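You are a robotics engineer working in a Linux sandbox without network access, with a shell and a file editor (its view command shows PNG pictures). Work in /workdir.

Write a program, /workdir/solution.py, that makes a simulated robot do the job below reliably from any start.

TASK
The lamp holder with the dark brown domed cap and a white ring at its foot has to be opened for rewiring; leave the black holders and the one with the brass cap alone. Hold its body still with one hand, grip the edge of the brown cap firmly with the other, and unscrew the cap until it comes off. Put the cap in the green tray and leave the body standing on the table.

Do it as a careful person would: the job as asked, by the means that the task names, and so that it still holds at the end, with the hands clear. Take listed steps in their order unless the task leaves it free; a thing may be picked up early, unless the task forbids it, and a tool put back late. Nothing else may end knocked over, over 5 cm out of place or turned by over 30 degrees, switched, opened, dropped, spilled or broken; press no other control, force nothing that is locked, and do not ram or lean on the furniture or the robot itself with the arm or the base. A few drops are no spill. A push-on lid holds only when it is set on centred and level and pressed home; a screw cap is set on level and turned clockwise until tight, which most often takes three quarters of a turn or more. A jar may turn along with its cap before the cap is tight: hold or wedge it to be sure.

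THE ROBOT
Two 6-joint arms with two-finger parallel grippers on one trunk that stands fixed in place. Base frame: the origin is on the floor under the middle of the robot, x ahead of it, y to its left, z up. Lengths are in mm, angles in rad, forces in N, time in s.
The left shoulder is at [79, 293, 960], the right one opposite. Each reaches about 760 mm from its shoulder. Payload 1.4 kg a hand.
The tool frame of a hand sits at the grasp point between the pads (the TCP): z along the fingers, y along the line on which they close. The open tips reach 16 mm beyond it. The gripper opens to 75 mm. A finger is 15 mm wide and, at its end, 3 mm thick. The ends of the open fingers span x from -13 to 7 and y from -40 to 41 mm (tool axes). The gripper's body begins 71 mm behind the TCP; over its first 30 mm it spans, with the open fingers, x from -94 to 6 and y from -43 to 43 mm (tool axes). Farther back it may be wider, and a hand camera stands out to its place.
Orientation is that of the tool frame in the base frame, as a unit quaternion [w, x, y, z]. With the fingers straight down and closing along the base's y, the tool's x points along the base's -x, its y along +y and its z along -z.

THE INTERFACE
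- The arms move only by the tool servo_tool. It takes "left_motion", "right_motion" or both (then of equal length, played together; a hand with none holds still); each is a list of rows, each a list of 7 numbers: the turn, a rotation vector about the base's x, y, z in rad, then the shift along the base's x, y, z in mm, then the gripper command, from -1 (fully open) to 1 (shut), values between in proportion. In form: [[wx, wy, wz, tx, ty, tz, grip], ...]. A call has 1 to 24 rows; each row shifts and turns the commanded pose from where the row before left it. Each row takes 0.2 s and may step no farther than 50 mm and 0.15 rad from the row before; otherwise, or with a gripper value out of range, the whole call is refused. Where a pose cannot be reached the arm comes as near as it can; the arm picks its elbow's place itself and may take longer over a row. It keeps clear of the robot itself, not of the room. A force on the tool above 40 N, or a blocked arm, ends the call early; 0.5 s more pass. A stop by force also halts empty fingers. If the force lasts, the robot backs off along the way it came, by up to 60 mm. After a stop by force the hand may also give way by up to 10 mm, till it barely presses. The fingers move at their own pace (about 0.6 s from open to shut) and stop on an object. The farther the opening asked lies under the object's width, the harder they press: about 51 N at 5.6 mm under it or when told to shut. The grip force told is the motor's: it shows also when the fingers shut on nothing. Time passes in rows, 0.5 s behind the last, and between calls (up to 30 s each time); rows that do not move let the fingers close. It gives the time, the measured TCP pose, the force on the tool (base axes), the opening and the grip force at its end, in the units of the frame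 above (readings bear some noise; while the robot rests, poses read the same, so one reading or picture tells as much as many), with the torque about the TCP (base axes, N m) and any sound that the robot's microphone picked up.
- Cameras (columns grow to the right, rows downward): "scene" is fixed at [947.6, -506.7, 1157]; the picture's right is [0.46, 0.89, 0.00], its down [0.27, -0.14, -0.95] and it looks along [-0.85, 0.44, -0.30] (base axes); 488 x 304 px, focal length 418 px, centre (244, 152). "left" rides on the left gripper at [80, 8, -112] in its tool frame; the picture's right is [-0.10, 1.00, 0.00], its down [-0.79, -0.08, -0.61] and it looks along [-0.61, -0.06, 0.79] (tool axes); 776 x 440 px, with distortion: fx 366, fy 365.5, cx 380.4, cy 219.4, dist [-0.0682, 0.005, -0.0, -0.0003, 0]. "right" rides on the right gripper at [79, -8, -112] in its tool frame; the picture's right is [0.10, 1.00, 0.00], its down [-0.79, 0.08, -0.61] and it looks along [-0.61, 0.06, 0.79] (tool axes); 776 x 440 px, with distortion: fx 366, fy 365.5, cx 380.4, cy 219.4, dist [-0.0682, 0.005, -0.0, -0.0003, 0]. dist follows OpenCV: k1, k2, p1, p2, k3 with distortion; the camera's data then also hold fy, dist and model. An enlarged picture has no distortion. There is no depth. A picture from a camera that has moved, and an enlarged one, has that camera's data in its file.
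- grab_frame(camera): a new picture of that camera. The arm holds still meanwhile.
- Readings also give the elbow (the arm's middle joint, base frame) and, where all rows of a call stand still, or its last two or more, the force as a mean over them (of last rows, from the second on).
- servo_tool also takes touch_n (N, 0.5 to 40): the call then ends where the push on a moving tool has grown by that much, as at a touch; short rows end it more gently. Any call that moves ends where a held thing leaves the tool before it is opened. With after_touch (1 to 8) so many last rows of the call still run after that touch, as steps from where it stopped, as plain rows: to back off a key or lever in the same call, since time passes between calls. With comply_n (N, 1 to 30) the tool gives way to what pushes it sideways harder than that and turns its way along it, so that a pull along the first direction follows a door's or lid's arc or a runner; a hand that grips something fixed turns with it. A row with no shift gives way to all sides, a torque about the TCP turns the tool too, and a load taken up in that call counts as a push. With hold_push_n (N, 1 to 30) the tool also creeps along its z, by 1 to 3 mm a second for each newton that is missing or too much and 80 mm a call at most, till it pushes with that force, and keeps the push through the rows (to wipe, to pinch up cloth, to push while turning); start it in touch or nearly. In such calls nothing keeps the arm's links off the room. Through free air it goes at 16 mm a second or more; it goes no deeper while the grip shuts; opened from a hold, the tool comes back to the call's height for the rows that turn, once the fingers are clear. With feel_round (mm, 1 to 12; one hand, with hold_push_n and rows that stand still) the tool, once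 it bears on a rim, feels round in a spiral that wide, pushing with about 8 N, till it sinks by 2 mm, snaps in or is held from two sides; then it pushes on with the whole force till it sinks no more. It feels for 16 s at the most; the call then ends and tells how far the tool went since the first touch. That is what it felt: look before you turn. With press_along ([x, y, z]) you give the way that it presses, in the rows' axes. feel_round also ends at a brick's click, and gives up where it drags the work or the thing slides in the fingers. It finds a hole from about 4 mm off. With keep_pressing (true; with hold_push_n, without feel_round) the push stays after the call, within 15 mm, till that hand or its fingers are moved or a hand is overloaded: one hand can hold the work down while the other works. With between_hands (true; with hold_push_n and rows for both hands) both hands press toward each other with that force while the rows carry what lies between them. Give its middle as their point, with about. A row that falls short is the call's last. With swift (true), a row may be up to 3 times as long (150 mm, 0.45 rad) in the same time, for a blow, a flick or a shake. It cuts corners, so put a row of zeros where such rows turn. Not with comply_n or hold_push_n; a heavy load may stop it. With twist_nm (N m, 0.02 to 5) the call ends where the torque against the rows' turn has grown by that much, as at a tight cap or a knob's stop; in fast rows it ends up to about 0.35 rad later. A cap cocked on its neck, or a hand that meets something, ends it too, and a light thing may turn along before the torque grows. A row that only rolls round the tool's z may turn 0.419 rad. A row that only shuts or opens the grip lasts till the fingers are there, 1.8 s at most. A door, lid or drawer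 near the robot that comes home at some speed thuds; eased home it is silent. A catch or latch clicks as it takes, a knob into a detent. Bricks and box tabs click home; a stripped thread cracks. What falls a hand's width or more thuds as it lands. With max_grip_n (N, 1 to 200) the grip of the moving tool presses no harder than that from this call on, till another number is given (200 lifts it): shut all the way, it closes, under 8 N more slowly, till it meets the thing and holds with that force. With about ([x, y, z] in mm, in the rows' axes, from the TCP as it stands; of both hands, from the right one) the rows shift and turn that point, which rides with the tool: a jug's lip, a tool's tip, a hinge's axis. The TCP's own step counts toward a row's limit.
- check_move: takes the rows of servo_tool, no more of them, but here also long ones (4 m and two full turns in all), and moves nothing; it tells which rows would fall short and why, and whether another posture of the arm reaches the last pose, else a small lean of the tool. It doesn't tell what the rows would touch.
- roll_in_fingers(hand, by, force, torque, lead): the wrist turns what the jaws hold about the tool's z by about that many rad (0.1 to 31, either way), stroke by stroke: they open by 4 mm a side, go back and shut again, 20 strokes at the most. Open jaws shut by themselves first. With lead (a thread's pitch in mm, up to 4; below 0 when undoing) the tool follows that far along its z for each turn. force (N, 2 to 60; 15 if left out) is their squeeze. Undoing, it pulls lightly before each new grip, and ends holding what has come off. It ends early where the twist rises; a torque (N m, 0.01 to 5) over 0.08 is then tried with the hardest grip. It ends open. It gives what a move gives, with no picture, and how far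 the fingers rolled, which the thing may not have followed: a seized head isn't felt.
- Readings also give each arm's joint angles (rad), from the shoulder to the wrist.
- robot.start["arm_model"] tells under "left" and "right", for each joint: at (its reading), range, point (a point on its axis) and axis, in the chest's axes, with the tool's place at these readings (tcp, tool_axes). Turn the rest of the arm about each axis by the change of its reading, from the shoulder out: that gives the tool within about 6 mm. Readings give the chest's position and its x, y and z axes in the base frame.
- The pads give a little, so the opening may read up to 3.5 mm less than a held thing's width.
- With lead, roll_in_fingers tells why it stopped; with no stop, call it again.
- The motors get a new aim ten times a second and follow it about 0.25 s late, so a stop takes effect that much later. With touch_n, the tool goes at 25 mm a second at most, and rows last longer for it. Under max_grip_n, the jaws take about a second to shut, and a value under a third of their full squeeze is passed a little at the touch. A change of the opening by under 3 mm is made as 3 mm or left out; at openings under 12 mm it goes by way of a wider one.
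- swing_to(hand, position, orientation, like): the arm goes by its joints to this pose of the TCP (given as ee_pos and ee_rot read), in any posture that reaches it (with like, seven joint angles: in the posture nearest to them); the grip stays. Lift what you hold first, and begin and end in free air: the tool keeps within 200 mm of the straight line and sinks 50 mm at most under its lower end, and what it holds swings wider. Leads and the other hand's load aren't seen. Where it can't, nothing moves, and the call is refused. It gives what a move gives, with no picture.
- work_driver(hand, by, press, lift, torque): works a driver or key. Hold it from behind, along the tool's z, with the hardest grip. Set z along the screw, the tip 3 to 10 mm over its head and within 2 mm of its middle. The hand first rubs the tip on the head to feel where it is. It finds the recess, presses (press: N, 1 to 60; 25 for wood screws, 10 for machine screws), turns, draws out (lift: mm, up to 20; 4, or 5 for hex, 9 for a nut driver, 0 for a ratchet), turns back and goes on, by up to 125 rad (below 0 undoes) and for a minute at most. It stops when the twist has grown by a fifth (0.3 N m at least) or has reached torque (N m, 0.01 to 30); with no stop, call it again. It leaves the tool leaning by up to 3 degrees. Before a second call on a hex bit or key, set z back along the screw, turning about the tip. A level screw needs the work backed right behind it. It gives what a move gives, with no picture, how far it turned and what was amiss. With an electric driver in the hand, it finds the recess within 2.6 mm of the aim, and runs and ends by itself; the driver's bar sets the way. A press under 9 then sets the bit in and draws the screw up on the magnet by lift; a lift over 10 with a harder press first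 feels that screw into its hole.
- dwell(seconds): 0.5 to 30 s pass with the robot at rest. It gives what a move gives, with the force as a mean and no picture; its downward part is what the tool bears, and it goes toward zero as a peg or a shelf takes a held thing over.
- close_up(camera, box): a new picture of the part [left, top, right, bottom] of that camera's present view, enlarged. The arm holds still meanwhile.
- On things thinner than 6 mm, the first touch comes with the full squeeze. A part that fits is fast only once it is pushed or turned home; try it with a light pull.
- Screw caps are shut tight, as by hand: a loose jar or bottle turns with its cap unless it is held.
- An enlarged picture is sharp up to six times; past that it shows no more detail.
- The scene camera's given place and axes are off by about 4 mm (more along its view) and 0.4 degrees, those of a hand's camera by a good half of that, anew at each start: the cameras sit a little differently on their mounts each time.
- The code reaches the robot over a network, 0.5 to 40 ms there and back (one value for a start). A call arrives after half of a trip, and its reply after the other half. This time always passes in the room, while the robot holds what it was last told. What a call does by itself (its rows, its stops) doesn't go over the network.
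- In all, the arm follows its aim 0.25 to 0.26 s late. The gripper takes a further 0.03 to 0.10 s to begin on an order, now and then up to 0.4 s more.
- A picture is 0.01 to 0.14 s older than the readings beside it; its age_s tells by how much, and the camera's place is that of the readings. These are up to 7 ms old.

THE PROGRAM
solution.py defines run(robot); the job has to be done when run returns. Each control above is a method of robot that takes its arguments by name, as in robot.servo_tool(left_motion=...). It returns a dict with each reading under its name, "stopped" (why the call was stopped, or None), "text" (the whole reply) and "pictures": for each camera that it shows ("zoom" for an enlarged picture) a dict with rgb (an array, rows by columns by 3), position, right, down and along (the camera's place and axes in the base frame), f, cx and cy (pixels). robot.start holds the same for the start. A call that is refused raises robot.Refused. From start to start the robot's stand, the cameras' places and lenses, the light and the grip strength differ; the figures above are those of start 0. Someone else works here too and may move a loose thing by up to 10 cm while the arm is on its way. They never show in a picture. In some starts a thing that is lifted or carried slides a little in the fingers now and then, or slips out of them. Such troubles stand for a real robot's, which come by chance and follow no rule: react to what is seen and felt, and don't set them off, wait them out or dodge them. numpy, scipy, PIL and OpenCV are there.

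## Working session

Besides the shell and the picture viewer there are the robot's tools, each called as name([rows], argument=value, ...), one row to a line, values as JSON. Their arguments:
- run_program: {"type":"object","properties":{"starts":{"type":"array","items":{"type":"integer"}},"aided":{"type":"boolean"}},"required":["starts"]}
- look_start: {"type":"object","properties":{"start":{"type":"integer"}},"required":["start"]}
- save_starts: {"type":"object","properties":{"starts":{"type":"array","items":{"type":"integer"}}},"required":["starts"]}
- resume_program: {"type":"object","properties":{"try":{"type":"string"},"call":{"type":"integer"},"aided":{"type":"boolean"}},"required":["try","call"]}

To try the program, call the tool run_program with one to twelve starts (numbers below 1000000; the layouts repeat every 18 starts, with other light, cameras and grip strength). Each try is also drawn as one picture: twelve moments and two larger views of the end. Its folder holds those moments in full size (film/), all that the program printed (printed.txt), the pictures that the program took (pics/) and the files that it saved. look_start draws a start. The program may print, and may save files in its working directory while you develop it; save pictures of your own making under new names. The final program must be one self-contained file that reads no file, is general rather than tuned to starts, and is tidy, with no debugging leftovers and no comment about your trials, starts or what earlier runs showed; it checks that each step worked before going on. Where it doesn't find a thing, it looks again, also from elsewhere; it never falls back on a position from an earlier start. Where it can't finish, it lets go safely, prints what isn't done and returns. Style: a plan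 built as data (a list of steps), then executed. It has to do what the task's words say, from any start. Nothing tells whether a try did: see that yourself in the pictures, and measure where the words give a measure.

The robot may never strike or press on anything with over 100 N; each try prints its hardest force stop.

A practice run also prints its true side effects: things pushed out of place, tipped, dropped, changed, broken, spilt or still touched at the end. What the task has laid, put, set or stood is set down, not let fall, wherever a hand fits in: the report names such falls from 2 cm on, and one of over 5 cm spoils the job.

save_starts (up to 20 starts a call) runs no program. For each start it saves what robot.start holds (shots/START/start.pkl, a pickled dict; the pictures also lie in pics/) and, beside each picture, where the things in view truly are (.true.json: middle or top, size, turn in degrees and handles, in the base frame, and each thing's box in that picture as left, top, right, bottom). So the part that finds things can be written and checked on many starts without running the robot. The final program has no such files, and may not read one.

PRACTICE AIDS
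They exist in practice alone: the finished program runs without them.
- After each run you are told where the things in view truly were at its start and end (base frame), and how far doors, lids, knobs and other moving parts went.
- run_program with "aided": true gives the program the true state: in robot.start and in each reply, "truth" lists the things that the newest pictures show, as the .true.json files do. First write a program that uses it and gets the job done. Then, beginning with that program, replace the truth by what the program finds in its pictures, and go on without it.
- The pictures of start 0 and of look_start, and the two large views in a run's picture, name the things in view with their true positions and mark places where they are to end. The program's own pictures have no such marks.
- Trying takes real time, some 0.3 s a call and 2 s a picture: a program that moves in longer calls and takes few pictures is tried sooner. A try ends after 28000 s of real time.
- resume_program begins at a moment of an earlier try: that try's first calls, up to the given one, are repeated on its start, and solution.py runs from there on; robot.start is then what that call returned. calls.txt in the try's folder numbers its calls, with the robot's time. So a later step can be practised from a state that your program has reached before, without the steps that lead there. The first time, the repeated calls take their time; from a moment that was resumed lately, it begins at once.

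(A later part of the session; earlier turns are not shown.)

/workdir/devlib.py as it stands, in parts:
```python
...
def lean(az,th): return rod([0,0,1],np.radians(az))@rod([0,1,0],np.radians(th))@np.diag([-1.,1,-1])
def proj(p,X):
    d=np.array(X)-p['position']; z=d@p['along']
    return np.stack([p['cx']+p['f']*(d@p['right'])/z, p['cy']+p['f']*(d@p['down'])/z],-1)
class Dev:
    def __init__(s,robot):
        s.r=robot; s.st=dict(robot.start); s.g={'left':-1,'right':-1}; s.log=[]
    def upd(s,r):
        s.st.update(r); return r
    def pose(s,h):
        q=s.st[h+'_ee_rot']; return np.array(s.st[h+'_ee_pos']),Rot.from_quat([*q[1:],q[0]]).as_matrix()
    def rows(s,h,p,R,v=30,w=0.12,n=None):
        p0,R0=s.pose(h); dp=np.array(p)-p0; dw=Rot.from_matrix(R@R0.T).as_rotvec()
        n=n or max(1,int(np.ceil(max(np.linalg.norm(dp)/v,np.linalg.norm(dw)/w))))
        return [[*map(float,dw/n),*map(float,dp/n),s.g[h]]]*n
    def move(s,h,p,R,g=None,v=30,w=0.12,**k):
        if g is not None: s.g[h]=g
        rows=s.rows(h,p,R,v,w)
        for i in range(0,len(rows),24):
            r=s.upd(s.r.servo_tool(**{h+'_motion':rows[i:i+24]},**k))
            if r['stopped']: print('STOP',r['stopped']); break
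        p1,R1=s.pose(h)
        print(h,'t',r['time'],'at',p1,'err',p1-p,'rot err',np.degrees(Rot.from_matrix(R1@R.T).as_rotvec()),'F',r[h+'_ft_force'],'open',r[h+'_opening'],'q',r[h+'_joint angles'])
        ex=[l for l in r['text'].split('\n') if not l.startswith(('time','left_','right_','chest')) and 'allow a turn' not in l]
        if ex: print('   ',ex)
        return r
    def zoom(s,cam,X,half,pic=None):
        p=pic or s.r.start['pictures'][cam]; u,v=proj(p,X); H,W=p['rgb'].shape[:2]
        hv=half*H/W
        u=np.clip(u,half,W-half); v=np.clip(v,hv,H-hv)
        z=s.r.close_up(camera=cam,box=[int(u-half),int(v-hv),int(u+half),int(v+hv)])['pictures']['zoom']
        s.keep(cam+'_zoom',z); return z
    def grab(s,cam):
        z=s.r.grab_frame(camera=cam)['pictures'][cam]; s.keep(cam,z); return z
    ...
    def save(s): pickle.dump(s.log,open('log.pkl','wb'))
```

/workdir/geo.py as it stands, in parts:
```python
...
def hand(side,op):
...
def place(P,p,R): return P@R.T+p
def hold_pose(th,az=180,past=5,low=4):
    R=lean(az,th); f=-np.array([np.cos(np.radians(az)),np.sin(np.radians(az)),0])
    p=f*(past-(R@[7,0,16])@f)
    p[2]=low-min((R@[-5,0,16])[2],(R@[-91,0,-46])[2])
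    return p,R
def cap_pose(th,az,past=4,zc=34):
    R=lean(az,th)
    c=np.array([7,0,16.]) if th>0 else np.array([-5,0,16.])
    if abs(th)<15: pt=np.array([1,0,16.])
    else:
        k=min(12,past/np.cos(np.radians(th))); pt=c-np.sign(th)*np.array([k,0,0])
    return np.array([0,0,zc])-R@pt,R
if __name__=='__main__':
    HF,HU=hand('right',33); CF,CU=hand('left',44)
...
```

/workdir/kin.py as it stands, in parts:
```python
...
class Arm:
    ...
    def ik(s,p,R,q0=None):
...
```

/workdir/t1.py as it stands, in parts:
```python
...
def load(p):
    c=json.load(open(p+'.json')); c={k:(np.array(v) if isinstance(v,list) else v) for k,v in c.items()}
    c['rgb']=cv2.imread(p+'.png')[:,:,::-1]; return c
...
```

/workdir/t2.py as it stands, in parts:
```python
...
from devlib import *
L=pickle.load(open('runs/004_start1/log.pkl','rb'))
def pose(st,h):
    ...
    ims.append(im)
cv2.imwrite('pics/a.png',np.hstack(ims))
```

```bash
cd /workdir; python3 - <<'E'
s=open('devlib.py').read()
s=s.replace("s.log=[]\n","s.log=[]; s.cmd={h:s.pose(h) for h in s.g}\n")
s=s.replace("p0,R0=s.pose(h); dp","p0,R0=s.cmd[h]; dp")
s=s.replace("        p1,R1=s.pose(h)\n","        p1,R1=s.pose(h); s.cmd[h]=(np.array(p,float),R) if not r['stopped'] else (p1,R1)\n")
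open('devlib.py','w').write(s)
E
cat devlib.py > solution.py; cat >> solution.py <<'E'
def run(robot):
    d=Dev(robot)
    d.move('left',[330,120,960],lean(0,0),g=0.09)
    d.move('right',[330,-160,940],lean(-85,0),g=0.09)
    P=np.array([370,-100,850.])
    d.move('right',P,lean(-85,60))
    d.zoom('scene',P+[0,0,50],200)
    out=[]
    def probe(p,R,dirn,dist):
        p0,R0=d.cmd['left']
        w=Rot.from_matrix(R@R0.T).as_rotvec()
        rows=[[*w,0,0,0,0.09],[0,0,0,*(p-p0),0.09]]+[[0,0,0,*(np.array(dirn)*dist/20),0.09]]*20
        r=robot.check_move(left_motion=[[float(x) for x in q] for q in rows])
        print(p,dirn,dist,r['text'][:400]); out.append((p,R,dirn,dist,r['text']))
    probe(P+[0,12,70],lean(0,0),[0,0,-1],80)
    probe(P+[17,0,70],lean(0,0),[0,0,-1],80)
    probe(P+[0,12,70],lean(-30,0),[0,0,-1],80)
    probe(P+[0,12,70],lean(30,0),[0,0,-1],80)
    probe(P+[0,12,70],lean(60,0),[0,0,-1],80)
    probe(P+[0,70,0],lean(0,0),[0,-1,0],80)
    probe(P+[0,70,40],lean(0,0),[0,-1,0],80)
    probe(P+[0,70,40],lean(60,0),[0,-1,0],80)
    probe(P+[0,90,40],lean(75,0),[0,-1,0],80)
    probe(P+[0,90,40],lean(-60,0),[0,-1,0],80)
    probe(P+[0,90,40],lean(-85,-30),[0,-1,0],80)
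    probe(P+[0,70,0],lean(-85,-60),[0,-1,0],80)
    pickle.dump((d.pose('right'),out),open('probe.pkl','wb'))
    d.save()
E
```

```text
(no output)
```

run_program(starts=[1])

```text
start 1: the program ran to its end; ended at 7 s after 16 calls; force stops 0; side effects: none; picture: runs/005_start1/film.png
truly, at the start (base frame, mm): brown lamp holder middle [420.0, -90.0, 780.0], turned 180.0 degrees; sorting tray middle [320.0, 90.0, 774.0], turned 180.0 degrees; brown lamp holder cap middle [420.0, -90.0, 805.0], turned 180.0 degrees; sorting tray middle [478.0, 60.0, 774.0], turned 179.0 degrees; kitchen scale tare button middle [452.0, -345.0, 779.0], slid to -0.0 (shut 0.0, open 2.0); kitchen scale middle [538.0, -290.0, 769.0], turned -90.0 degrees; screwdriver middle [445.0, 399.0, 768.0], turned 0.0 degrees; dusting brush middle [670.0, -150.0, 768.0], turned -6.0 degrees; bulb carton middle [686.0, 295.0, 785.0], turned 178.0 degrees
truly, at the end (base frame, mm): brown lamp holder middle [420.0, -90.0, 780.0], turned 180.0 degrees; brown lamp holder cap middle [420.0, -90.0, 805.0], turned 180.0 degrees; sorting tray middle [320.0, 90.0, 774.0], turned 180.0 degrees; sorting tray middle [478.0, 60.0, 774.0], turned 179.0 degrees; kitchen scale middle [538.0, -290.0, 769.0], turned -90.0 degrees; kitchen scale tare button middle [452.0, -345.0, 779.0], slid to -0.0 (shut 0.0, open 2.0); dusting brush middle [670.0, -150.0, 768.0], turned -6.0 degrees; screwdriver middle [445.0, 399.0, 768.0], turned 0.0 degrees; lot two bulb carton flap middle [685.0, 254.0, 783.0], turned to 0.0 degrees (shut 0.0, open 170.0); bulb carton middle [686.0, 295.0, 785.0], turned 178.0 degrees
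truly, parts that move: kitchen scale tare button slides from 0 (shut) to 2 (open) mm: -0 at the start, -0 to -0 on the way, -0 at the end; lot two bulb carton flap turns from 0 (shut) to 170 (open) degrees: 0 at the start, 0 to 0 on the way, 0 at the end
.0 rad; no clear posture reaches the last pose from here; it does with the tool turned by [-0.262, 0.0, 0.0] rad about the base axes)
[ 387. -100.  920.] [0, 0, -1] 80 left hand would fall short: row 2, 3, 4, 5, 6, 7, 8, 9, 10, 11, 12, 13, 14, 15, 16, 17, 18, 19, 20, 21, 22 (row 2: joint 4 at its end (1 is at the shoulder); short by 82.0 mm and 0.0 rad; no clear posture reaches the last pose from here; it does with the tool turned by [-0.262, 0.0, 0.0] rad about the base axes)
[370. -88. 920.] [0, 0, -1] 80 left hand would fall short: row 2, 3, 4, 5, 6, 7, 8, 9, 10, 11, 12, 13, 14, 15, 16, 17, 18, 19, 20, 21, 22 (row 2: joint 4 at its end (1 is at the shoulder); short by 72.0 mm and 0.0 rad; no clear posture reaches the last pose from here; it does with the tool turned by [-0.227, 0.122, 0.0] rad about the base axes)
[370. -88. 920.] [0, 0, -1] 80 left hand would fall short: row 2, 3, 4, 5, 6, 7, 8 (row 2: joint 4 at its end (1 is at the shoulder); short by 23.0 mm and 0.0 rad; another posture of the arm reaches the last pose)
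[370. -88. 920.] [0, 0, -1] 80 every row is in reach
[370. -30. 850.] [0, -1, 0] 80 left hand would fall short: row 16, 17, 18, 19, 20, 21, 22 (row 16: joint 4 at its end (1 is at the shoulder); short by 5.0 mm and 0.0 rad; no clear posture reaches the last pose from here; it does with the tool turned by [-0.262, 0.0, 0.0] rad about the base axes)
[370. -30. 890.] [0, -1, 0] 80 left hand would fall short: row 11, 12, 13, 14, 15, 16, 17, 18, 19, 20, 21, 22 (row 11: joint 4 at its end (1 is at the shoulder); short by 5.0 mm and 0.0 rad; no clear posture reaches the last pose from here; it does with the tool turned by [-0.262, 0.0, 0.0] rad about the base axes)
[370. -30. 890.] [0, -1, 0] 80 every row is in reach
[370. -10. 890.] [0, -1, 0] 80 left hand would fall short: row 13, 14, 15, 16, 17, 18, 19, 20, 21, 22 (row 13: joint 6 at its end (1 is at the shoulder); short by 6.0 mm and 0.017 rad; no clear posture reaches the last pose from here; it does with the tool turned by [-0.14, 0.227, 0.0] rad about the base axes)
[370. -10. 890.] [0, -1, 0] 80 left hand would fall short: row 11, 12, 13, 14, 15, 16, 17, 18, 19, 20, 21, 22 (row 11: joint 4 at its end (1 is at the shoulder); short by 5.0 mm and 0.0 rad; no clear posture reaches the last pose from here; it does with the tool turned by [-0.07, -0.244, 0.0] rad about the base axes)
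[370. -10. 890.] [0, -1, 0] 80 every row is in reach
[370. -30. 850.] [0, -1, 0] 80 every row is in reach
```

```bash
cd /workdir; head -6 runs/005_start1/printed.txt | cut -c1-400; ls runs/005_start1/pics
```

```text
left t 1.3 at [329.  119.6 961.5] err [-1.  -0.4  1.5] rot err [-0.2 -0.5  0. ] F [-3.8, 0.7, -1.0] open 34.5 q [0.524, 0.335, 0.0, 1.504, 1.293, 1.573, 0.524]
right t 4.4 at [ 330.9 -158.8  939.4] err [ 0.9  1.2 -0.6] rot err [0.1 0.5 0.6] F [3.1, 2.4, 0.9] open 34.5 q [0.339, 0.094, 0.0, 1.89, 1.164, 1.566, 1.812]
right t 6.7 at [367.1 -99.4 849.9] err [-2.9  0.6 -0.1] rot err [-0.8  0.4  0.1] F [-4.6, 0.7, 2.1] open 34.5 q [0.11, 0.618, 0.0, 2.133, 0.358, 0.538, 1.616]
[370. -88. 920.] [0, 0, -1] 80 left hand would fall short: row 2, 3, 4, 5, 6, 7, 8, 9, 10, 11, 12, 13, 14, 15, 16, 17, 18, 19, 20, 21, 22 (row 2: joint 4 at its end (1 is at the shoulder); short by 55.0 mm and 0.0 rad; no clear posture reaches the last pose from here; it does with the tool turned by [-0.262, 0.0, 0.0] rad about the base axes)
[ 387. -100.  920.] [0, 0, -1] 80 left hand would fall short: row 2, 3, 4, 5, 6, 7, 8, 9, 10, 11, 12, 13, 14, 15, 16, 17, 18, 19, 20, 21, 22 (row 2: joint 4 at its end (1 is at the shoulder); short by 82.0 mm and 0.0 rad; no clear posture reaches the last pose from here; it does with the tool turned by [-0.262, 0.0, 0.0] rad about the base axes)
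[370. -88. 920.] [0, 0, -1] 80 left hand would fall short: row 2, 3, 4, 5, 6, 7, 8, 9, 10, 11, 12, 13, 14, 15, 16, 17, 18, 19, 20, 21, 22 (row 2: joint 4 at its end (1 is at the shoulder); short by 72.0 mm and 0.0 rad; no clear posture reaches the last pose from here; it does with the tool turned by [-0.227, 0.122, 0.0] rad about the base axes)
000_left.json
000_left.png
000_right.json
000_right.png
000_scene.json
000_scene.png
005_zoom.json
005_zoom.png
```

View /workdir/runs/005_start1/film/11_7s.png

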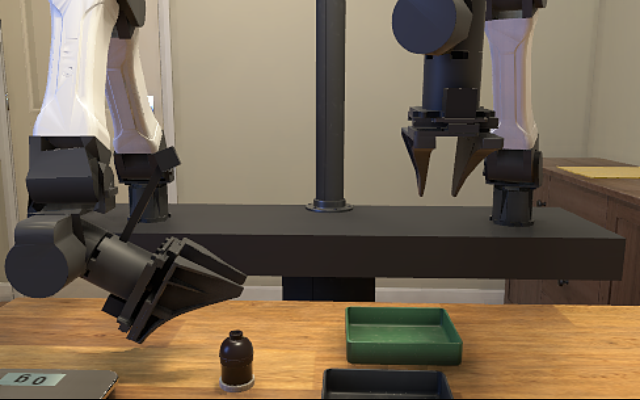

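```bash
cd /workdir; cat > t3.py <<'E'
from geo import *
HF,HU=hand('right',34); CF,CU=hand('left',35)
def table(p,R,ths,rels):
    T=cKDTree(np.vstack([place(HF,p,R),place(HU,p,R)]))
    print('      rel',*[f'{a:5d}' for a in rels])
    for th2 in ths:
        o=[]
        for rel in rels:
            p2,R2=cap_pose(th2,rel+(0 if th2>0 else 180),past=3,zc=33.5)
            c=place(np.vstack([CF,CU]),p2,R2); d=T.query(c,distance_upper_bound=40)[0].clip(0,40)
            lo=c[:,2]<70
            o.append(f'{d[lo].min():2.0f}/{d[~lo].min():2.0f}')
        print(f'{th2:4d} z{c[:,2].min():3.0f}',*o)
p,R=hold_pose(36,past=3.5,low=1.5); print(p,(p+R@[7,0,16]))
table(p,R,(40,45,-55,-58,-62),range(-70,71,10))
for th,H in ((45,13),(52,14),(60,15),(70,16)):
    R=lean(180,th); p=np.array([4,0,H])-R@[7,0,16]
    print('hold',th,'lowest',place(HF,p,R)[:,2].min().round())
    table(p,R,(0,-15,-30,-45,-55,20),range(-120,121,15))
E
python3 t3.py
```

```text
[-1.15676830e+01  1.41663260e-15  1.77736762e+01] [ 3.50000000e+00 -4.28626380e-16  8.94390107e+00]
      rel   -70   -60   -50   -40   -30   -20   -10     0    10    20    30    40    50    60    70
  40 z 21  0/15  0/16  0/17  1/18  3/18  5/19  8/20 11/20  8/17  5/14  3/11  1/ 8  0/ 6  0/ 5  0/ 5
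  45 z 11  0/17  0/24  0/29  1/30  3/30  5/31  8/32 11/32  8/29  5/25  3/22  1/19  0/17  0/14  0/12
 -55 z 28  0/ 9  0/10  0/12  0/13  3/14  6/13  9/11 11/ 9  9/ 7  6/ 5  3/ 4  0/ 2  0/ 1  0/ 1  0/ 0
 -58 z 24  0/12  0/13  0/15  0/16  3/17  5/17  8/15 11/12  8/10  5/ 9  3/ 7  0/ 5  0/ 4  0/ 4  0/ 2
 -62 z 13  0/15  0/18  0/20  1/20  2/21  5/22  8/21 11/18  8/15  5/13  2/11  1/ 9  0/ 8  0/ 8  0/ 7
hold 45 lowest -12.0
      rel  -120  -105   -90   -75   -60   -45   -30   -15     0    15    30    45    60    75    90   105   120
   0 z 34  2/15  2/14  3/ 9  3/ 1  2/ 0  3/ 0  2/ 0  4/ 0  7/ 0  4/ 0  2/ 0  3/ 0  2/ 3  3/10  3/14  2/16  2/15
 -15 z 31  4/ 3  6/ 1  5/ 0  2/ 0  1/ 0  2/ 0  3/ 0  6/ 0 10/ 0  6/ 0  3/ 0  2/ 0  1/ 0  2/ 0  5/ 0  6/ 2  4/ 4
 -30 z 29  4/ 0  4/ 0  2/ 0  1/ 0  1/ 0  2/ 0  4/ 0  7/ 0 11/ 0  7/ 0  4/ 0  2/ 0  1/ 0  1/ 0  2/ 0  4/ 0  4/ 1
 -45 z 28  0/ 0  0/ 0  0/ 0  0/ 0  0/ 2  0/ 7  4/10  8/15 12/14  8/10  4/ 5  0/ 0  0/ 0  0/ 0  0/ 0  0/ 0  0/ 0
 -55 z 28  0/ 0  0/ 0  0/ 5  0/10  0/14  1/19  3/23  7/27 11/27  7/22  3/16  1/11  0/ 6  0/ 1  0/ 0  0/ 0  0/ 0
  20 z 30  0/ 0  0/ 5  0/14  0/19  1/14  2/ 5  3/ 1  7/ 1 10/ 1  7/ 1  3/ 2  2/ 4  1/ 8  0/12  0/14  0/ 5  0/ 0
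hold 52 lowest -25.0
      rel  -120  -105   -90   -75   -60   -45   -30   -15     0    15    30    45    60    75    90   105   120
   0 z 34  4/16  5/15  6/15  6/12  4/ 2  5/ 0  4/ 0  6/ 0  9/ 0  6/ 0  4/ 0  5/ 3  4/13  6/15  6/15  5/16  4/21
 -15 z 31  5/14  8/11  7/ 7  3/ 2  3/ 0  5/ 0  6/ 0  8/ 0 12/ 0  8/ 0  6/ 0  5/ 0  3/ 3  3/ 7  7/11  8/14  5/16
 -30 z 29  6/ 5  9/ 2  5/ 1  2/ 0  1/ 0  4/ 0  6/ 0  9/ 2 12/ 4  9/ 1  6/ 0  4/ 0  1/ 0  2/ 0  5/ 1  9/ 4  6/ 4
 -45 z 28  5/ 1  3/ 0  2/ 1  2/ 1  1/ 6  2/13  5/19  9/24 12/25  9/20  5/12  2/ 6  1/ 3  2/ 1  2/ 1  3/ 0  5/ 1
 -55 z 28  0/ 0  0/ 1  1/ 5  1/10  1/19  1/28  4/36  8/40 11/40  8/36  4/28  1/18  1/11  1/ 7  1/ 1  0/ 0  0/ 0
  20 z 30  0/ 1  0/13  1/21  2/25  2/29  4/23  6/18  9/15 12/15  9/12  6/11  4/15  2/24  2/25  1/21  0/13  0/ 1
hold 60 lowest -39.0
      rel  -120  -105   -90   -75   -60   -45   -30   -15     0    15    30    45    60    75    90   105   120
   0 z 34  7/24  8/21 10/21  8/15  7/ 8  7/ 1  7/ 0  8/ 0 11/ 0  8/ 0  7/ 0  7/ 7  7/13  8/19 10/21  8/21  7/28
 -15 z 31  8/16 10/19  9/19  5/12  5/ 2  7/ 0  8/ 0 11/ 0 13/ 0 11/ 0  8/ 0  7/ 0  5/10  5/16  9/20 10/18  8/16
 -30 z 29  8/14 11/17  8/19  4/12  3/ 7  6/ 5  8/11 11/17 14/19 11/13  8/ 7  6/ 5  3/10  4/16  8/19 11/16  8/14
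 -45 z 28  9/10  8/16  6/19  4/19  3/18  4/23  7/33  9/39 12/40  9/35  7/26  4/20  3/18  4/20  6/19  8/12  9/ 7
 -55 z 28  6/10  5/16  4/23  4/24  3/31  3/38  6/40  8/40 11/40  8/40  6/40  3/34  3/27  4/24  4/19  5/12  6/ 2
  20 z 30  2/12  3/22  4/29  4/32  5/35  7/39  9/40 11/38 13/38 11/34  9/33  7/36  5/35  4/32  4/27  3/19  2/12
hold 70 lowest -55.0
      rel  -120  -105   -90   -75   -60   -45   -30   -15     0    15    30    45    60    75    90   105   120
   0 z 34 10/40 11/40 13/39 11/33 10/20 10/ 3 10/ 0 11/ 0 13/ 0 11/ 0 10/ 1 10/14 10/28 11/36 13/39 11/40 10/40
 -15 z 31 11/30 13/37 10/39  8/33  8/20 10/ 6 11/ 4 13/12 15/16 13/ 8 11/ 4 10/14  8/28  8/37 10/39 13/33 11/29
 -30 z 29 11/28 13/36 10/38  7/36  6/26  8/23 10/25 12/33 14/37 12/29 10/23  8/23  6/31  7/38 10/38 13/33 11/23
 -45 z 28 11/28 13/34 10/38  7/40  5/40  6/40  8/40 10/40 12/40 10/40  8/40  6/40  5/40  7/40 10/38 13/33 11/22
 -55 z 28 10/28 11/33  9/38  7/40  6/40  6/40  8/40  9/40 11/40  9/40  8/40  6/40  6/40  7/40  9/38 11/33 10/20
  20 z 30 10/27  9/34  8/38  7/40  8/40  9/40 11/40 13/40 15/40 13/40 11/40  9/40  8/40  7/40  8/38  9/33 10/22
```

```bash
cd /workdir; cat > t4.py <<'E'
from kin import *
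L,Rr=Arm('left'),Arm('right')
for x in (300,340,380,420,460):
  for y in (-80,-120,-160,-200):
    o=[]
    for az in range(-105,-39,10):
        m1=Rr.ik(np.array([x,y-10,778.]),lean(az,35)); m1b=Rr.ik(np.array([x,y-40,830.]),lean(az,35))
        a=min(m1[2].min(),m1b[2].min()) if max(m1[1],m1b[1])<1e-3 else -1
        b=1
        for rel in (-28,23):
            m=L.ik(np.array([x,y+10,803.]),lean(az+rel,-60)); b=min(b,m[2].min() if m[1]<1e-3 else -1)
        o.append(f'{az}:{np.degrees(a):3.0f}/{np.degrees(b):3.0f}')
    print(x,y,'  '.join(o))
E
python3 t4.py
cat devlib.py > solution.py; cat >> solution.py <<'E'
def run(robot):
    d=Dev(robot)
    H=np.array([t['centre'] for t in robot.start['truth'] if t['name']=='brown lamp holder'][0]); H[2]=760
    d.move('left',[330,140,960],lean(0,0))
    d.move('right',[340,-170,900],lean(-85,0),g=-0.4)
    def shoot(h,X,half):
        p=d.grab(h); d.zoom(h,X,half,p)
    for off in ([0,-25,80],[0,-25,50],[0,-18,42]):
        d.move('right',H+off,lean(-88,30)); shoot('right',H+[0,0,30],150)
    d.move('right',H+[0,-25,90],lean(-88,30))
    d.move('right',H+[-60,-150,140],lean(-88,10))
    d.move('left',H+[-20,80,140],lean(-50,-45),g=-0.4)
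    shoot('left',H+[0,0,30],170)
    for off,az,th in (([-30,40,85],-30,-55),([-45,20,65],-15,-60),([-30,5,58],-5,-60)):
        d.move('left',H+off,lean(az,th)); shoot('left',H+[0,0,30],190)
        d.zoom('scene',H+[-40,0,50],130)
    d.save()
E
```

```text
300 -80 -105:-15/ 24  -95: -1/ 29  -85: 13/ 33  -75: 26/ 35  -65: 38/ 37  -55: 40/ 40  -45: 32/ 37
300 -120 -105: -4/ 28  -95: 10/ 30  -85: 23/ 35  -75: 35/ 42  -65: 44/ 46  -55: 36/ 48  -45: 30/ 45
300 -160 -105:  9/ 28  -95: 22/ 31  -85: 34/ 37  -75: 43/ 45  -65: 39/ 54  -55: 33/ 54  -45: 27/ 46
300 -200 -105: 22/ 29  -95: 31/ 33  -85: 38/ 39  -75: 41/ 47  -65: 34/ 57  -55: 29/ 54  -45: 24/ 45
340 -80 -105:-11/ 17  -95:  2/ 28  -85: 16/ 31  -75: 28/ 37  -65: 40/ 42  -55: 34/ 44  -45: 26/ 44
340 -120 -105: -2/ 25  -95: 12/ 29  -85: 25/ 33  -75: 37/ 40  -65: 39/ 48  -55: 31/ 54  -45: 24/ 51
340 -160 -105:  9/ 28  -95: 22/ 30  -85: 34/ 35  -75: 43/ 42  -65: 35/ 51  -55: 28/ 57  -45: 21/ 50
340 -200 -105: 20/ 24  -95: 32/ 31  -85: 44/ 37  -75: 37/ 44  -65: 30/ 53  -55: 24/ 57  -45: 18/ 48
380 -80 -105: -8/ 12  -95:  5/ 28  -85: 18/ 30  -75: 30/ 35  -65: 37/ 42  -55: 27/ 49  -45: 18/ 52
380 -120 -105: -0/ 11  -95: 13/ 28  -85: 26/ 32  -75: 38/ 37  -65: 33/ 45  -55: 25/ 54  -45: 17/ 55
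380 -160 -105:  9/-57  -95: 22/ 29  -85: 34/ 33  -75: 38/ 40  -65: 29/ 48  -55: 21/ 57  -45: 14/ 53
380 -200 -105: 19/-57  -95: 31/ 30  -85: 42/ 35  -75: 33/ 42  -65: 25/ 51  -55: 18/ 57  -45: 12/ 52
420 -80 -105: -6/-57  -95:  7/ 25  -85: 19/ 29  -75: 32/ 33  -65: 30/ 40  -55: 19/ 49  -45:  9/ 57
420 -120 -105:  1/-57  -95: 14/ 26  -85: 27/ 30  -75: 37/ 36  -65: 27/ 43  -55: 17/ 52  -45:  8/ 57
420 -160 -105:  9/-57  -95: 22/-57  -85: 34/ 32  -75: 32/ 38  -65: 23/ 46  -55: 14/ 55  -45:  6/ 57
420 -200 -105: 18/-57  -95: 30/-57  -85: 37/ 33  -75: 28/ 40  -65: 19/ 48  -55: 11/ 57  -45:  3/ 55
460 -80 -105: -5/-57  -95:  8/-57  -85: 21/ 29  -75: 33/ 32  -65: 21/ 38  -55:  9/ 46  -45: -7/ 56
460 -120 -105:  2/-57  -95: 15/-57  -85: 27/ 30  -75: 30/ 34  -65: 18/ 41  -55:  7/ 49  -45: -7/ 57
460 -160 -105:  9/-57  -95: 22/-57  -85: 34/ 24  -75: 26/ 36  -65: 15/ 43  -55:  4/ 52  -45: -9/ 57
460 -200 -105: 17/-57  -95: 29/-57  -85: 32/-57  -75: 21/ 38  -65: 11/ 46  -55: -0/ 55  -45:-13/ 57
```

run_program(starts=[1], aided=true)

```text
start 1: the program ran to its end; ended at 16 s after 28 calls; force stops 0; side effects: none; picture: runs/006_start1/film.png
truly, at the start (base frame, mm): brown lamp holder middle [420.0, -90.0, 780.0], turned 180.0 degrees; sorting tray middle [320.0, 90.0, 774.0], turned 180.0 degrees; brown lamp holder cap middle [420.0, -90.0, 805.0], turned 180.0 degrees; sorting tray middle [478.0, 60.0, 774.0], turned 179.0 degrees; kitchen scale tare button middle [452.0, -345.0, 779.0], slid to -0.0 (shut 0.0, open 2.0); kitchen scale middle [538.0, -290.0, 769.0], turned -90.0 degrees; screwdriver middle [445.0, 399.0, 768.0], turned 0.0 degrees; dusting brush middle [670.0, -150.0, 768.0], turned -6.0 degrees; bulb carton middle [686.0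, 295.0, 785.0], turned 178.0 degrees
truly, at the end (base frame, mm): brown lamp holder middle [432.0, -95.0, 780.0], turned -169.0 degrees; brown lamp holder cap middle [432.0, -95.0, 805.0], turned -169.0 degrees; sorting tray middle [478.0, 60.0, 774.0], turned 179.0 degrees; sorting tray middle [320.0, 90.0, 774.0], turned 180.0 degrees; kitchen scale tare button middle [452.0, -345.0, 779.0], slid to -0.0 (shut 0.0, open 2.0); kitchen scale middle [538.0, -290.0, 769.0], turned -90.0 degrees; dusting brush middle [670.0, -150.0, 768.0], turned -6.0 degrees; lot two bulb carton flap middle [685.0, 254.0, 783.0], turned to 0.0 degrees (shut 0.0, open 170.0)
truly, parts that move: kitchen scale tare button slides from 0 (shut) to 2 (open) mm: -0 at the start, -0 to -0 on the way, -0 at the end; lot two bulb carton flap turns from 0 (shut) to 170 (open) degrees: 0 at the start, 0 to 0 on the way, 0 at the end
left t 0.9 at [330.2 138.3 958.1] err [ 0.2 -1.7 -1.9] rot err [ 0.2  0.  -0.1] F [-2.1, -0.7, -0.8] open 75.0 q [0.476, 0.316, 0.0, 1.546, 1.281, 1.574, 0.475]
right t 4.1 at [ 339.3 -168.4  898.5] err [-0.7  1.6 -1.5] rot err [0.1 0.7 0.7] F [1.3, 1.3, 0.1] open 53.0 q [0.298, 0.155, 0.0, 1.988, 1.009, 1.566, 1.768]
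right t 5.6 at [ 418.  -114.2  841.3] err [-2.   0.8  1.3] rot err [-0.4 -0.2  0.2] F [-3.4, 0.1, 0.5] open 53.0 q [0.178, 0.548, 0.0, 1.888, 0.625, 1.061, 1.731]
right t 6.3 at [ 422.3 -113.6  813.6] err [2.3 1.4 3.6] rot err [-0.4 -0.7  0.2] F [3.1, 0.4, 0.3] open 53.0 q [0.178, 0.62, 0.0, 1.902, 0.527, 1.061, 1.731]
right t 7.1 at [ 423.5 -110.1  805.7] err [ 3.5 -2.1  3.7] rot err [-0.2 -0.8 -0.1] F [-0.2, -0.1, 1.8] open 53.0 q [0.187, 0.644, 0.0, 1.904, 0.494, 1.061, 1.745]
right t 8.0 at [ 417.  -114.   843.3] err [-3.   1.  -6.7] rot err [-0.6  0.7  0.1] F [1.3, 1.1, -1.8] open 53.0 q [0.18, 0.548, 0.0, 1.876, 0.651, 1.061, 1.735]
right t 9.5 at [ 363.  -237.5  898.5] err [ 3.   2.5 -1.5] rot err [ 0.3  0.1 -0.3] F [6.6, 0.9, -0.4] open 53.0 q [-0.035, 0.195, 0.0, 1.983, 0.976, 1.391, 1.504]
left t 12.0 at [401.8  -8.7 905. ] err [1.8 1.3 5. ] rot err [-0.4 -0.4  0.7] F [-0.5, 0.3, 2.8] open 53.0 q [0.705, 0.281, 0.0, 1.974, 0.098, 1.461, -0.11]
left t 13.4 at [391.3 -51.1 850.5] err [ 1.3 -1.1  5.5] rot err [-0.1 -0.1 -0.2] F [0.2, 1.6, 1.9] open 53.0 q [0.899, 0.445, 0.0, 2.117, -0.351, 1.873, 0.22]
left t 14.5 at [374.2 -68.8 826.7] err [-0.8  1.2  1.7] rot err [ 0.1  0.1 -0.2] F [-1.9, 4.7, 2.3] open 53.0 q [1.044, 0.574, 0.0, 2.07, -0.387, 2.225, 0.459]
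left t 15.5 at [389.8 -84.9 820.8] err [-0.2  0.1  2.8] rot err [-0.5 -0.2 -0.4] F [-2.4, 7.2, 1.5] open 53.0 q [1.061, 0.688, 0.0, 1.862, -0.195, 2.363, 0.627]
```

```bash
cd /workdir; cat > show.py <<'E'
import pickle,cv2,numpy as np,sys
def sheet(ims,cols=3,w=660,out='pics/a.png',gam=0.75):
    T=[]
    for k,im in ims:
        h=int(w*440/776); s=min(w/im.shape[1],h/im.shape[0])
        t=np.zeros((h,w,3),np.uint8); r=cv2.resize(im[:,:,::-1],None,fx=s,fy=s,interpolation=cv2.INTER_AREA if s<1 else cv2.INTER_CUBIC)[:h,:w]
        t[:r.shape[0],:r.shape[1]]=255*(r/255.)**gam
        cv2.putText(t,str(k),(4,18),0,0.6,(0,255,255),2); T.append(t)
    while len(T)%cols: T.append(T[0]*0)
    cv2.imwrite(out,np.vstack([np.hstack(T[i:i+cols]) for i in range(0,len(T),cols)]))
if __name__=='__main__':
    L=pickle.load(open(sys.argv[1]+'/log.pkl','rb'))
    idx=list(map(int,sys.argv[2:])) or range(len(L))
    sheet([(f"{i} {L[i]['name']}",L[i]['pic']['rgb']) for i in idx])
E
python3 show.py runs/006_start1 0 1 3 4 5 7 8 9 12 14 15 16
```

```text
(no output)
```

View /workdir/pics/a.png

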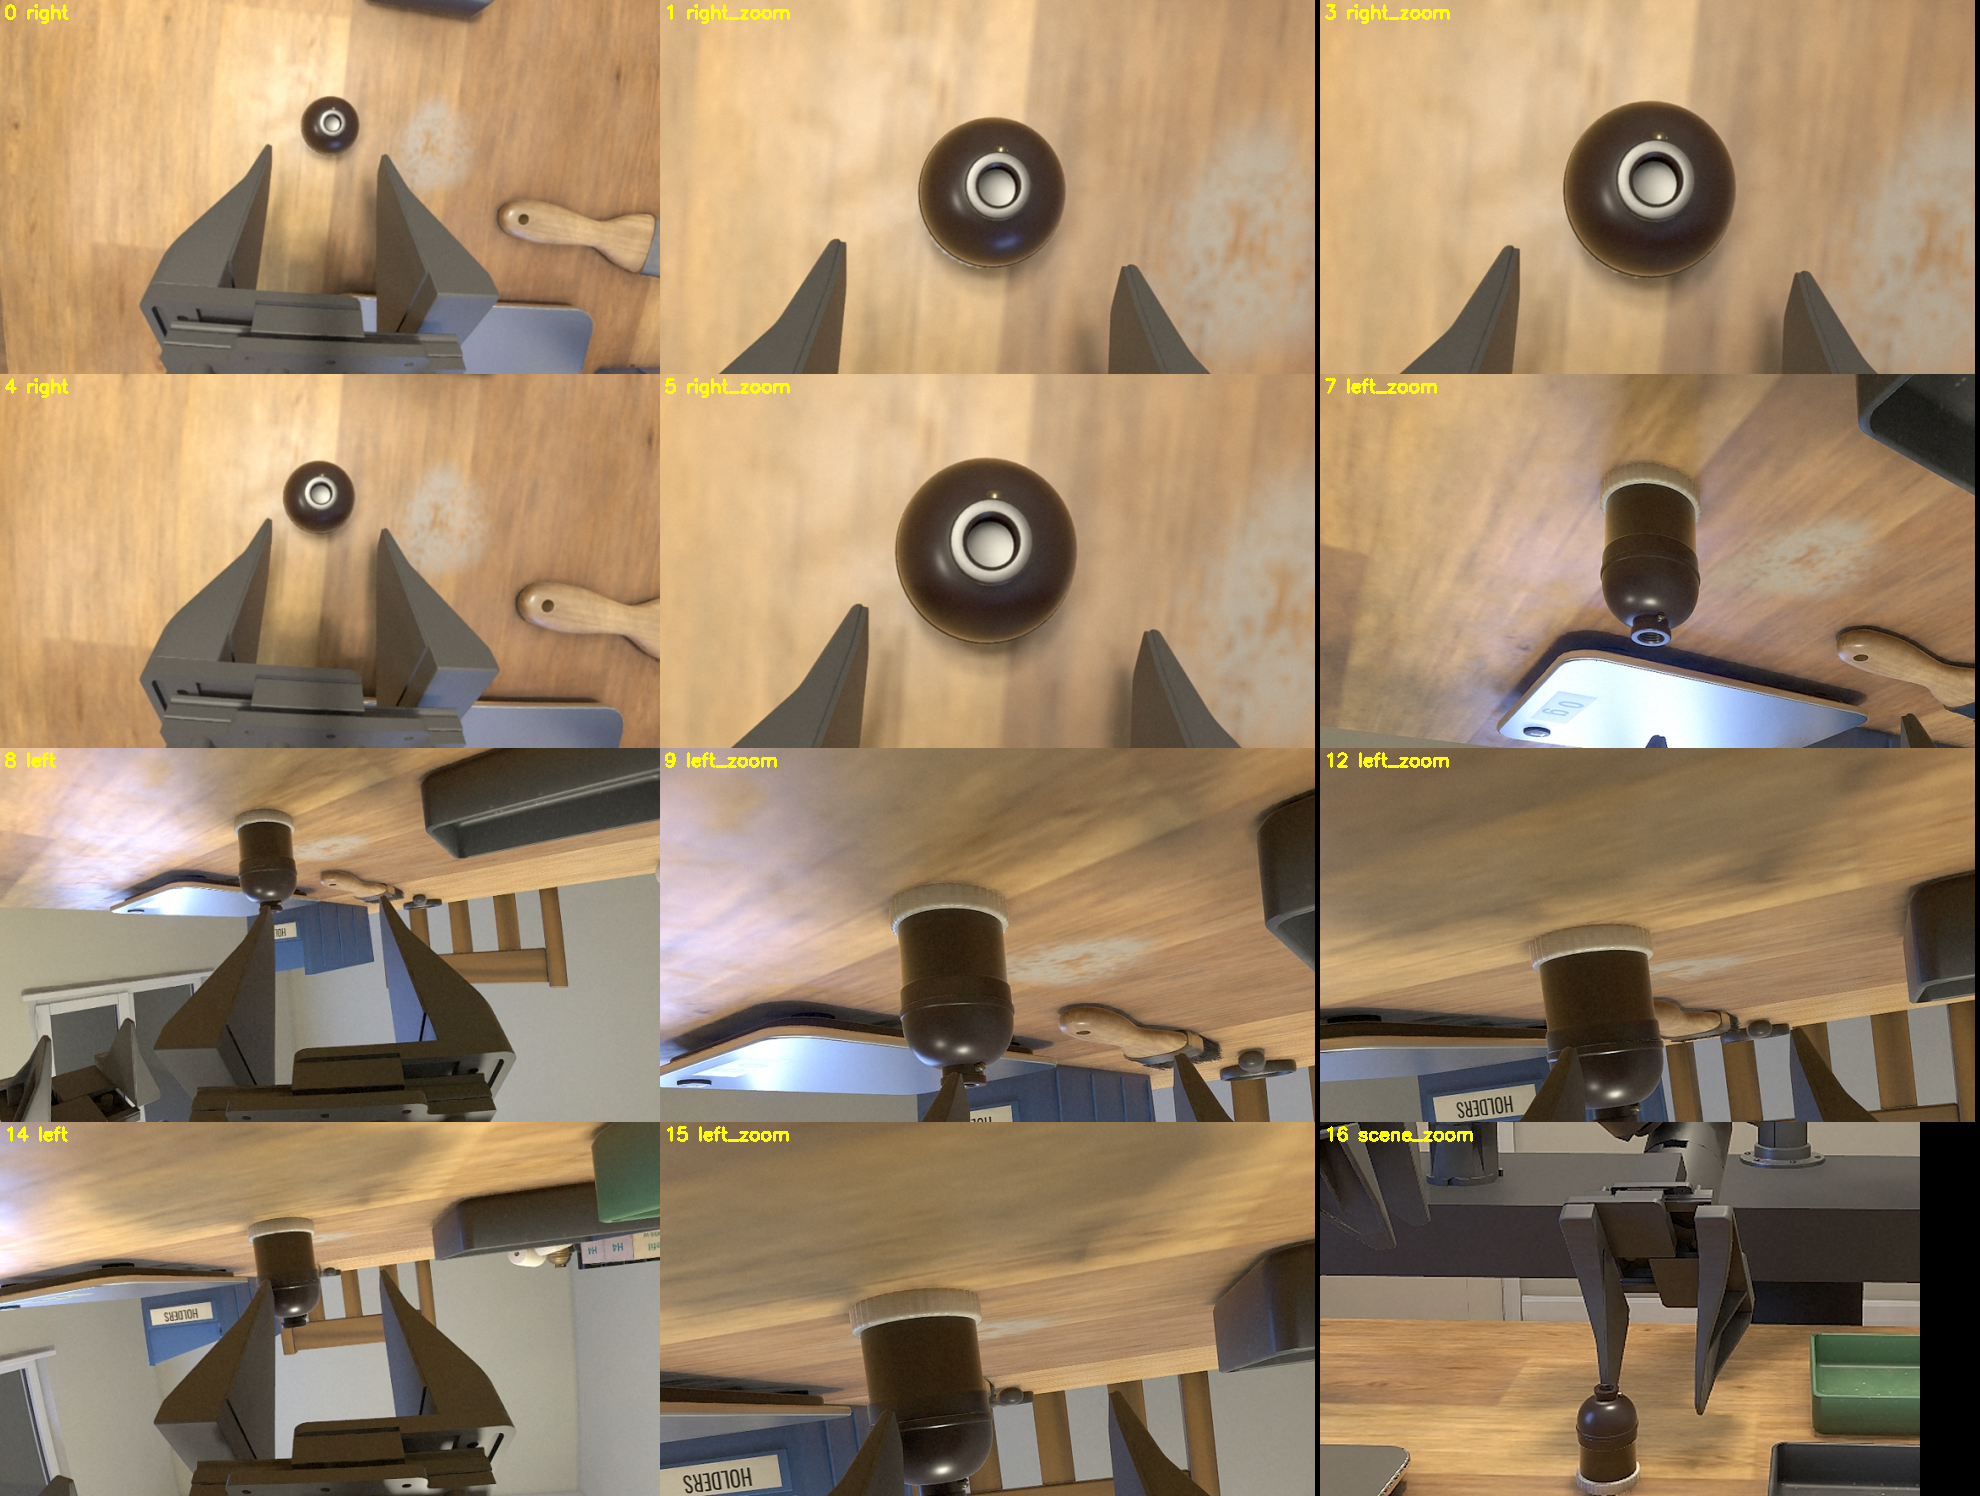

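```bash
cd /workdir; cat > t5.py <<'E'
import pickle,cv2,numpy as np
from devlib import *
L=pickle.load(open('runs/006_start1/log.pkl','rb'))
def pose(st,h):
    q=st[h+'_ee_rot']; return np.array(st[h+'_ee_pos']),Rot.from_quat([*q[1:],q[0]]).as_matrix()
e=L[5]; p,R=pose(e['st'],'right'); w=e['st']['right_opening']/2
c=e['pic']; print((c['position']-p)@R, c['right']@R, c['down']@R,c['along']@R,c['f'],c['cx'],c['cy'],w)
im=cv2.resize(c['rgb'][200:440,130:660,::-1],None,fx=3,fy=3,interpolation=cv2.INTER_CUBIC)
im=(255*(im/255.)**0.6).astype(np.uint8)
for s in (1,-1):
    for P in [(7,w,16),(7,w+3,16),(-5,w,16),(-15,w,5.8),(7,w,0),(7,w+5.85,0),(7,w,-10)]:
        u=(proj(c,p+R@(np.array(P)*[1,s,1]))-[130,200])*3
        cv2.circle(im,(int(u[0]),int(u[1])),2,(0,0,255),-1)
c=L[9]['pic']; im2=cv2.resize(c['rgb'][140:440,230:460,::-1],None,fx=3.4,fy=3.4,interpolation=cv2.INTER_CUBIC)
c=L[7]['pic']; im3=cv2.resize(c['rgb'][80:350,270:480,::-1],None,fx=3.7,fy=3.7,interpolation=cv2.INTER_CUBIC)
o=np.zeros((720+1020,1590,3),np.uint8); o[:720]=im; o[720:,:im2.shape[1]]=255*(im2/255.)**.6; o[720:720+im3.shape[0],800:800+im3.shape[1]]=255*(im3/255.)**.6
cv2.imwrite('pics/a.png',o)
E
python3 t5.py
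```

```text
[  79.4   -8.2 -111.1] [0.1 1.  0. ] [-0.8  0.1 -0.6] [-0.6  0.1  0.8] 923.9 399.3 398.6 26.5
```

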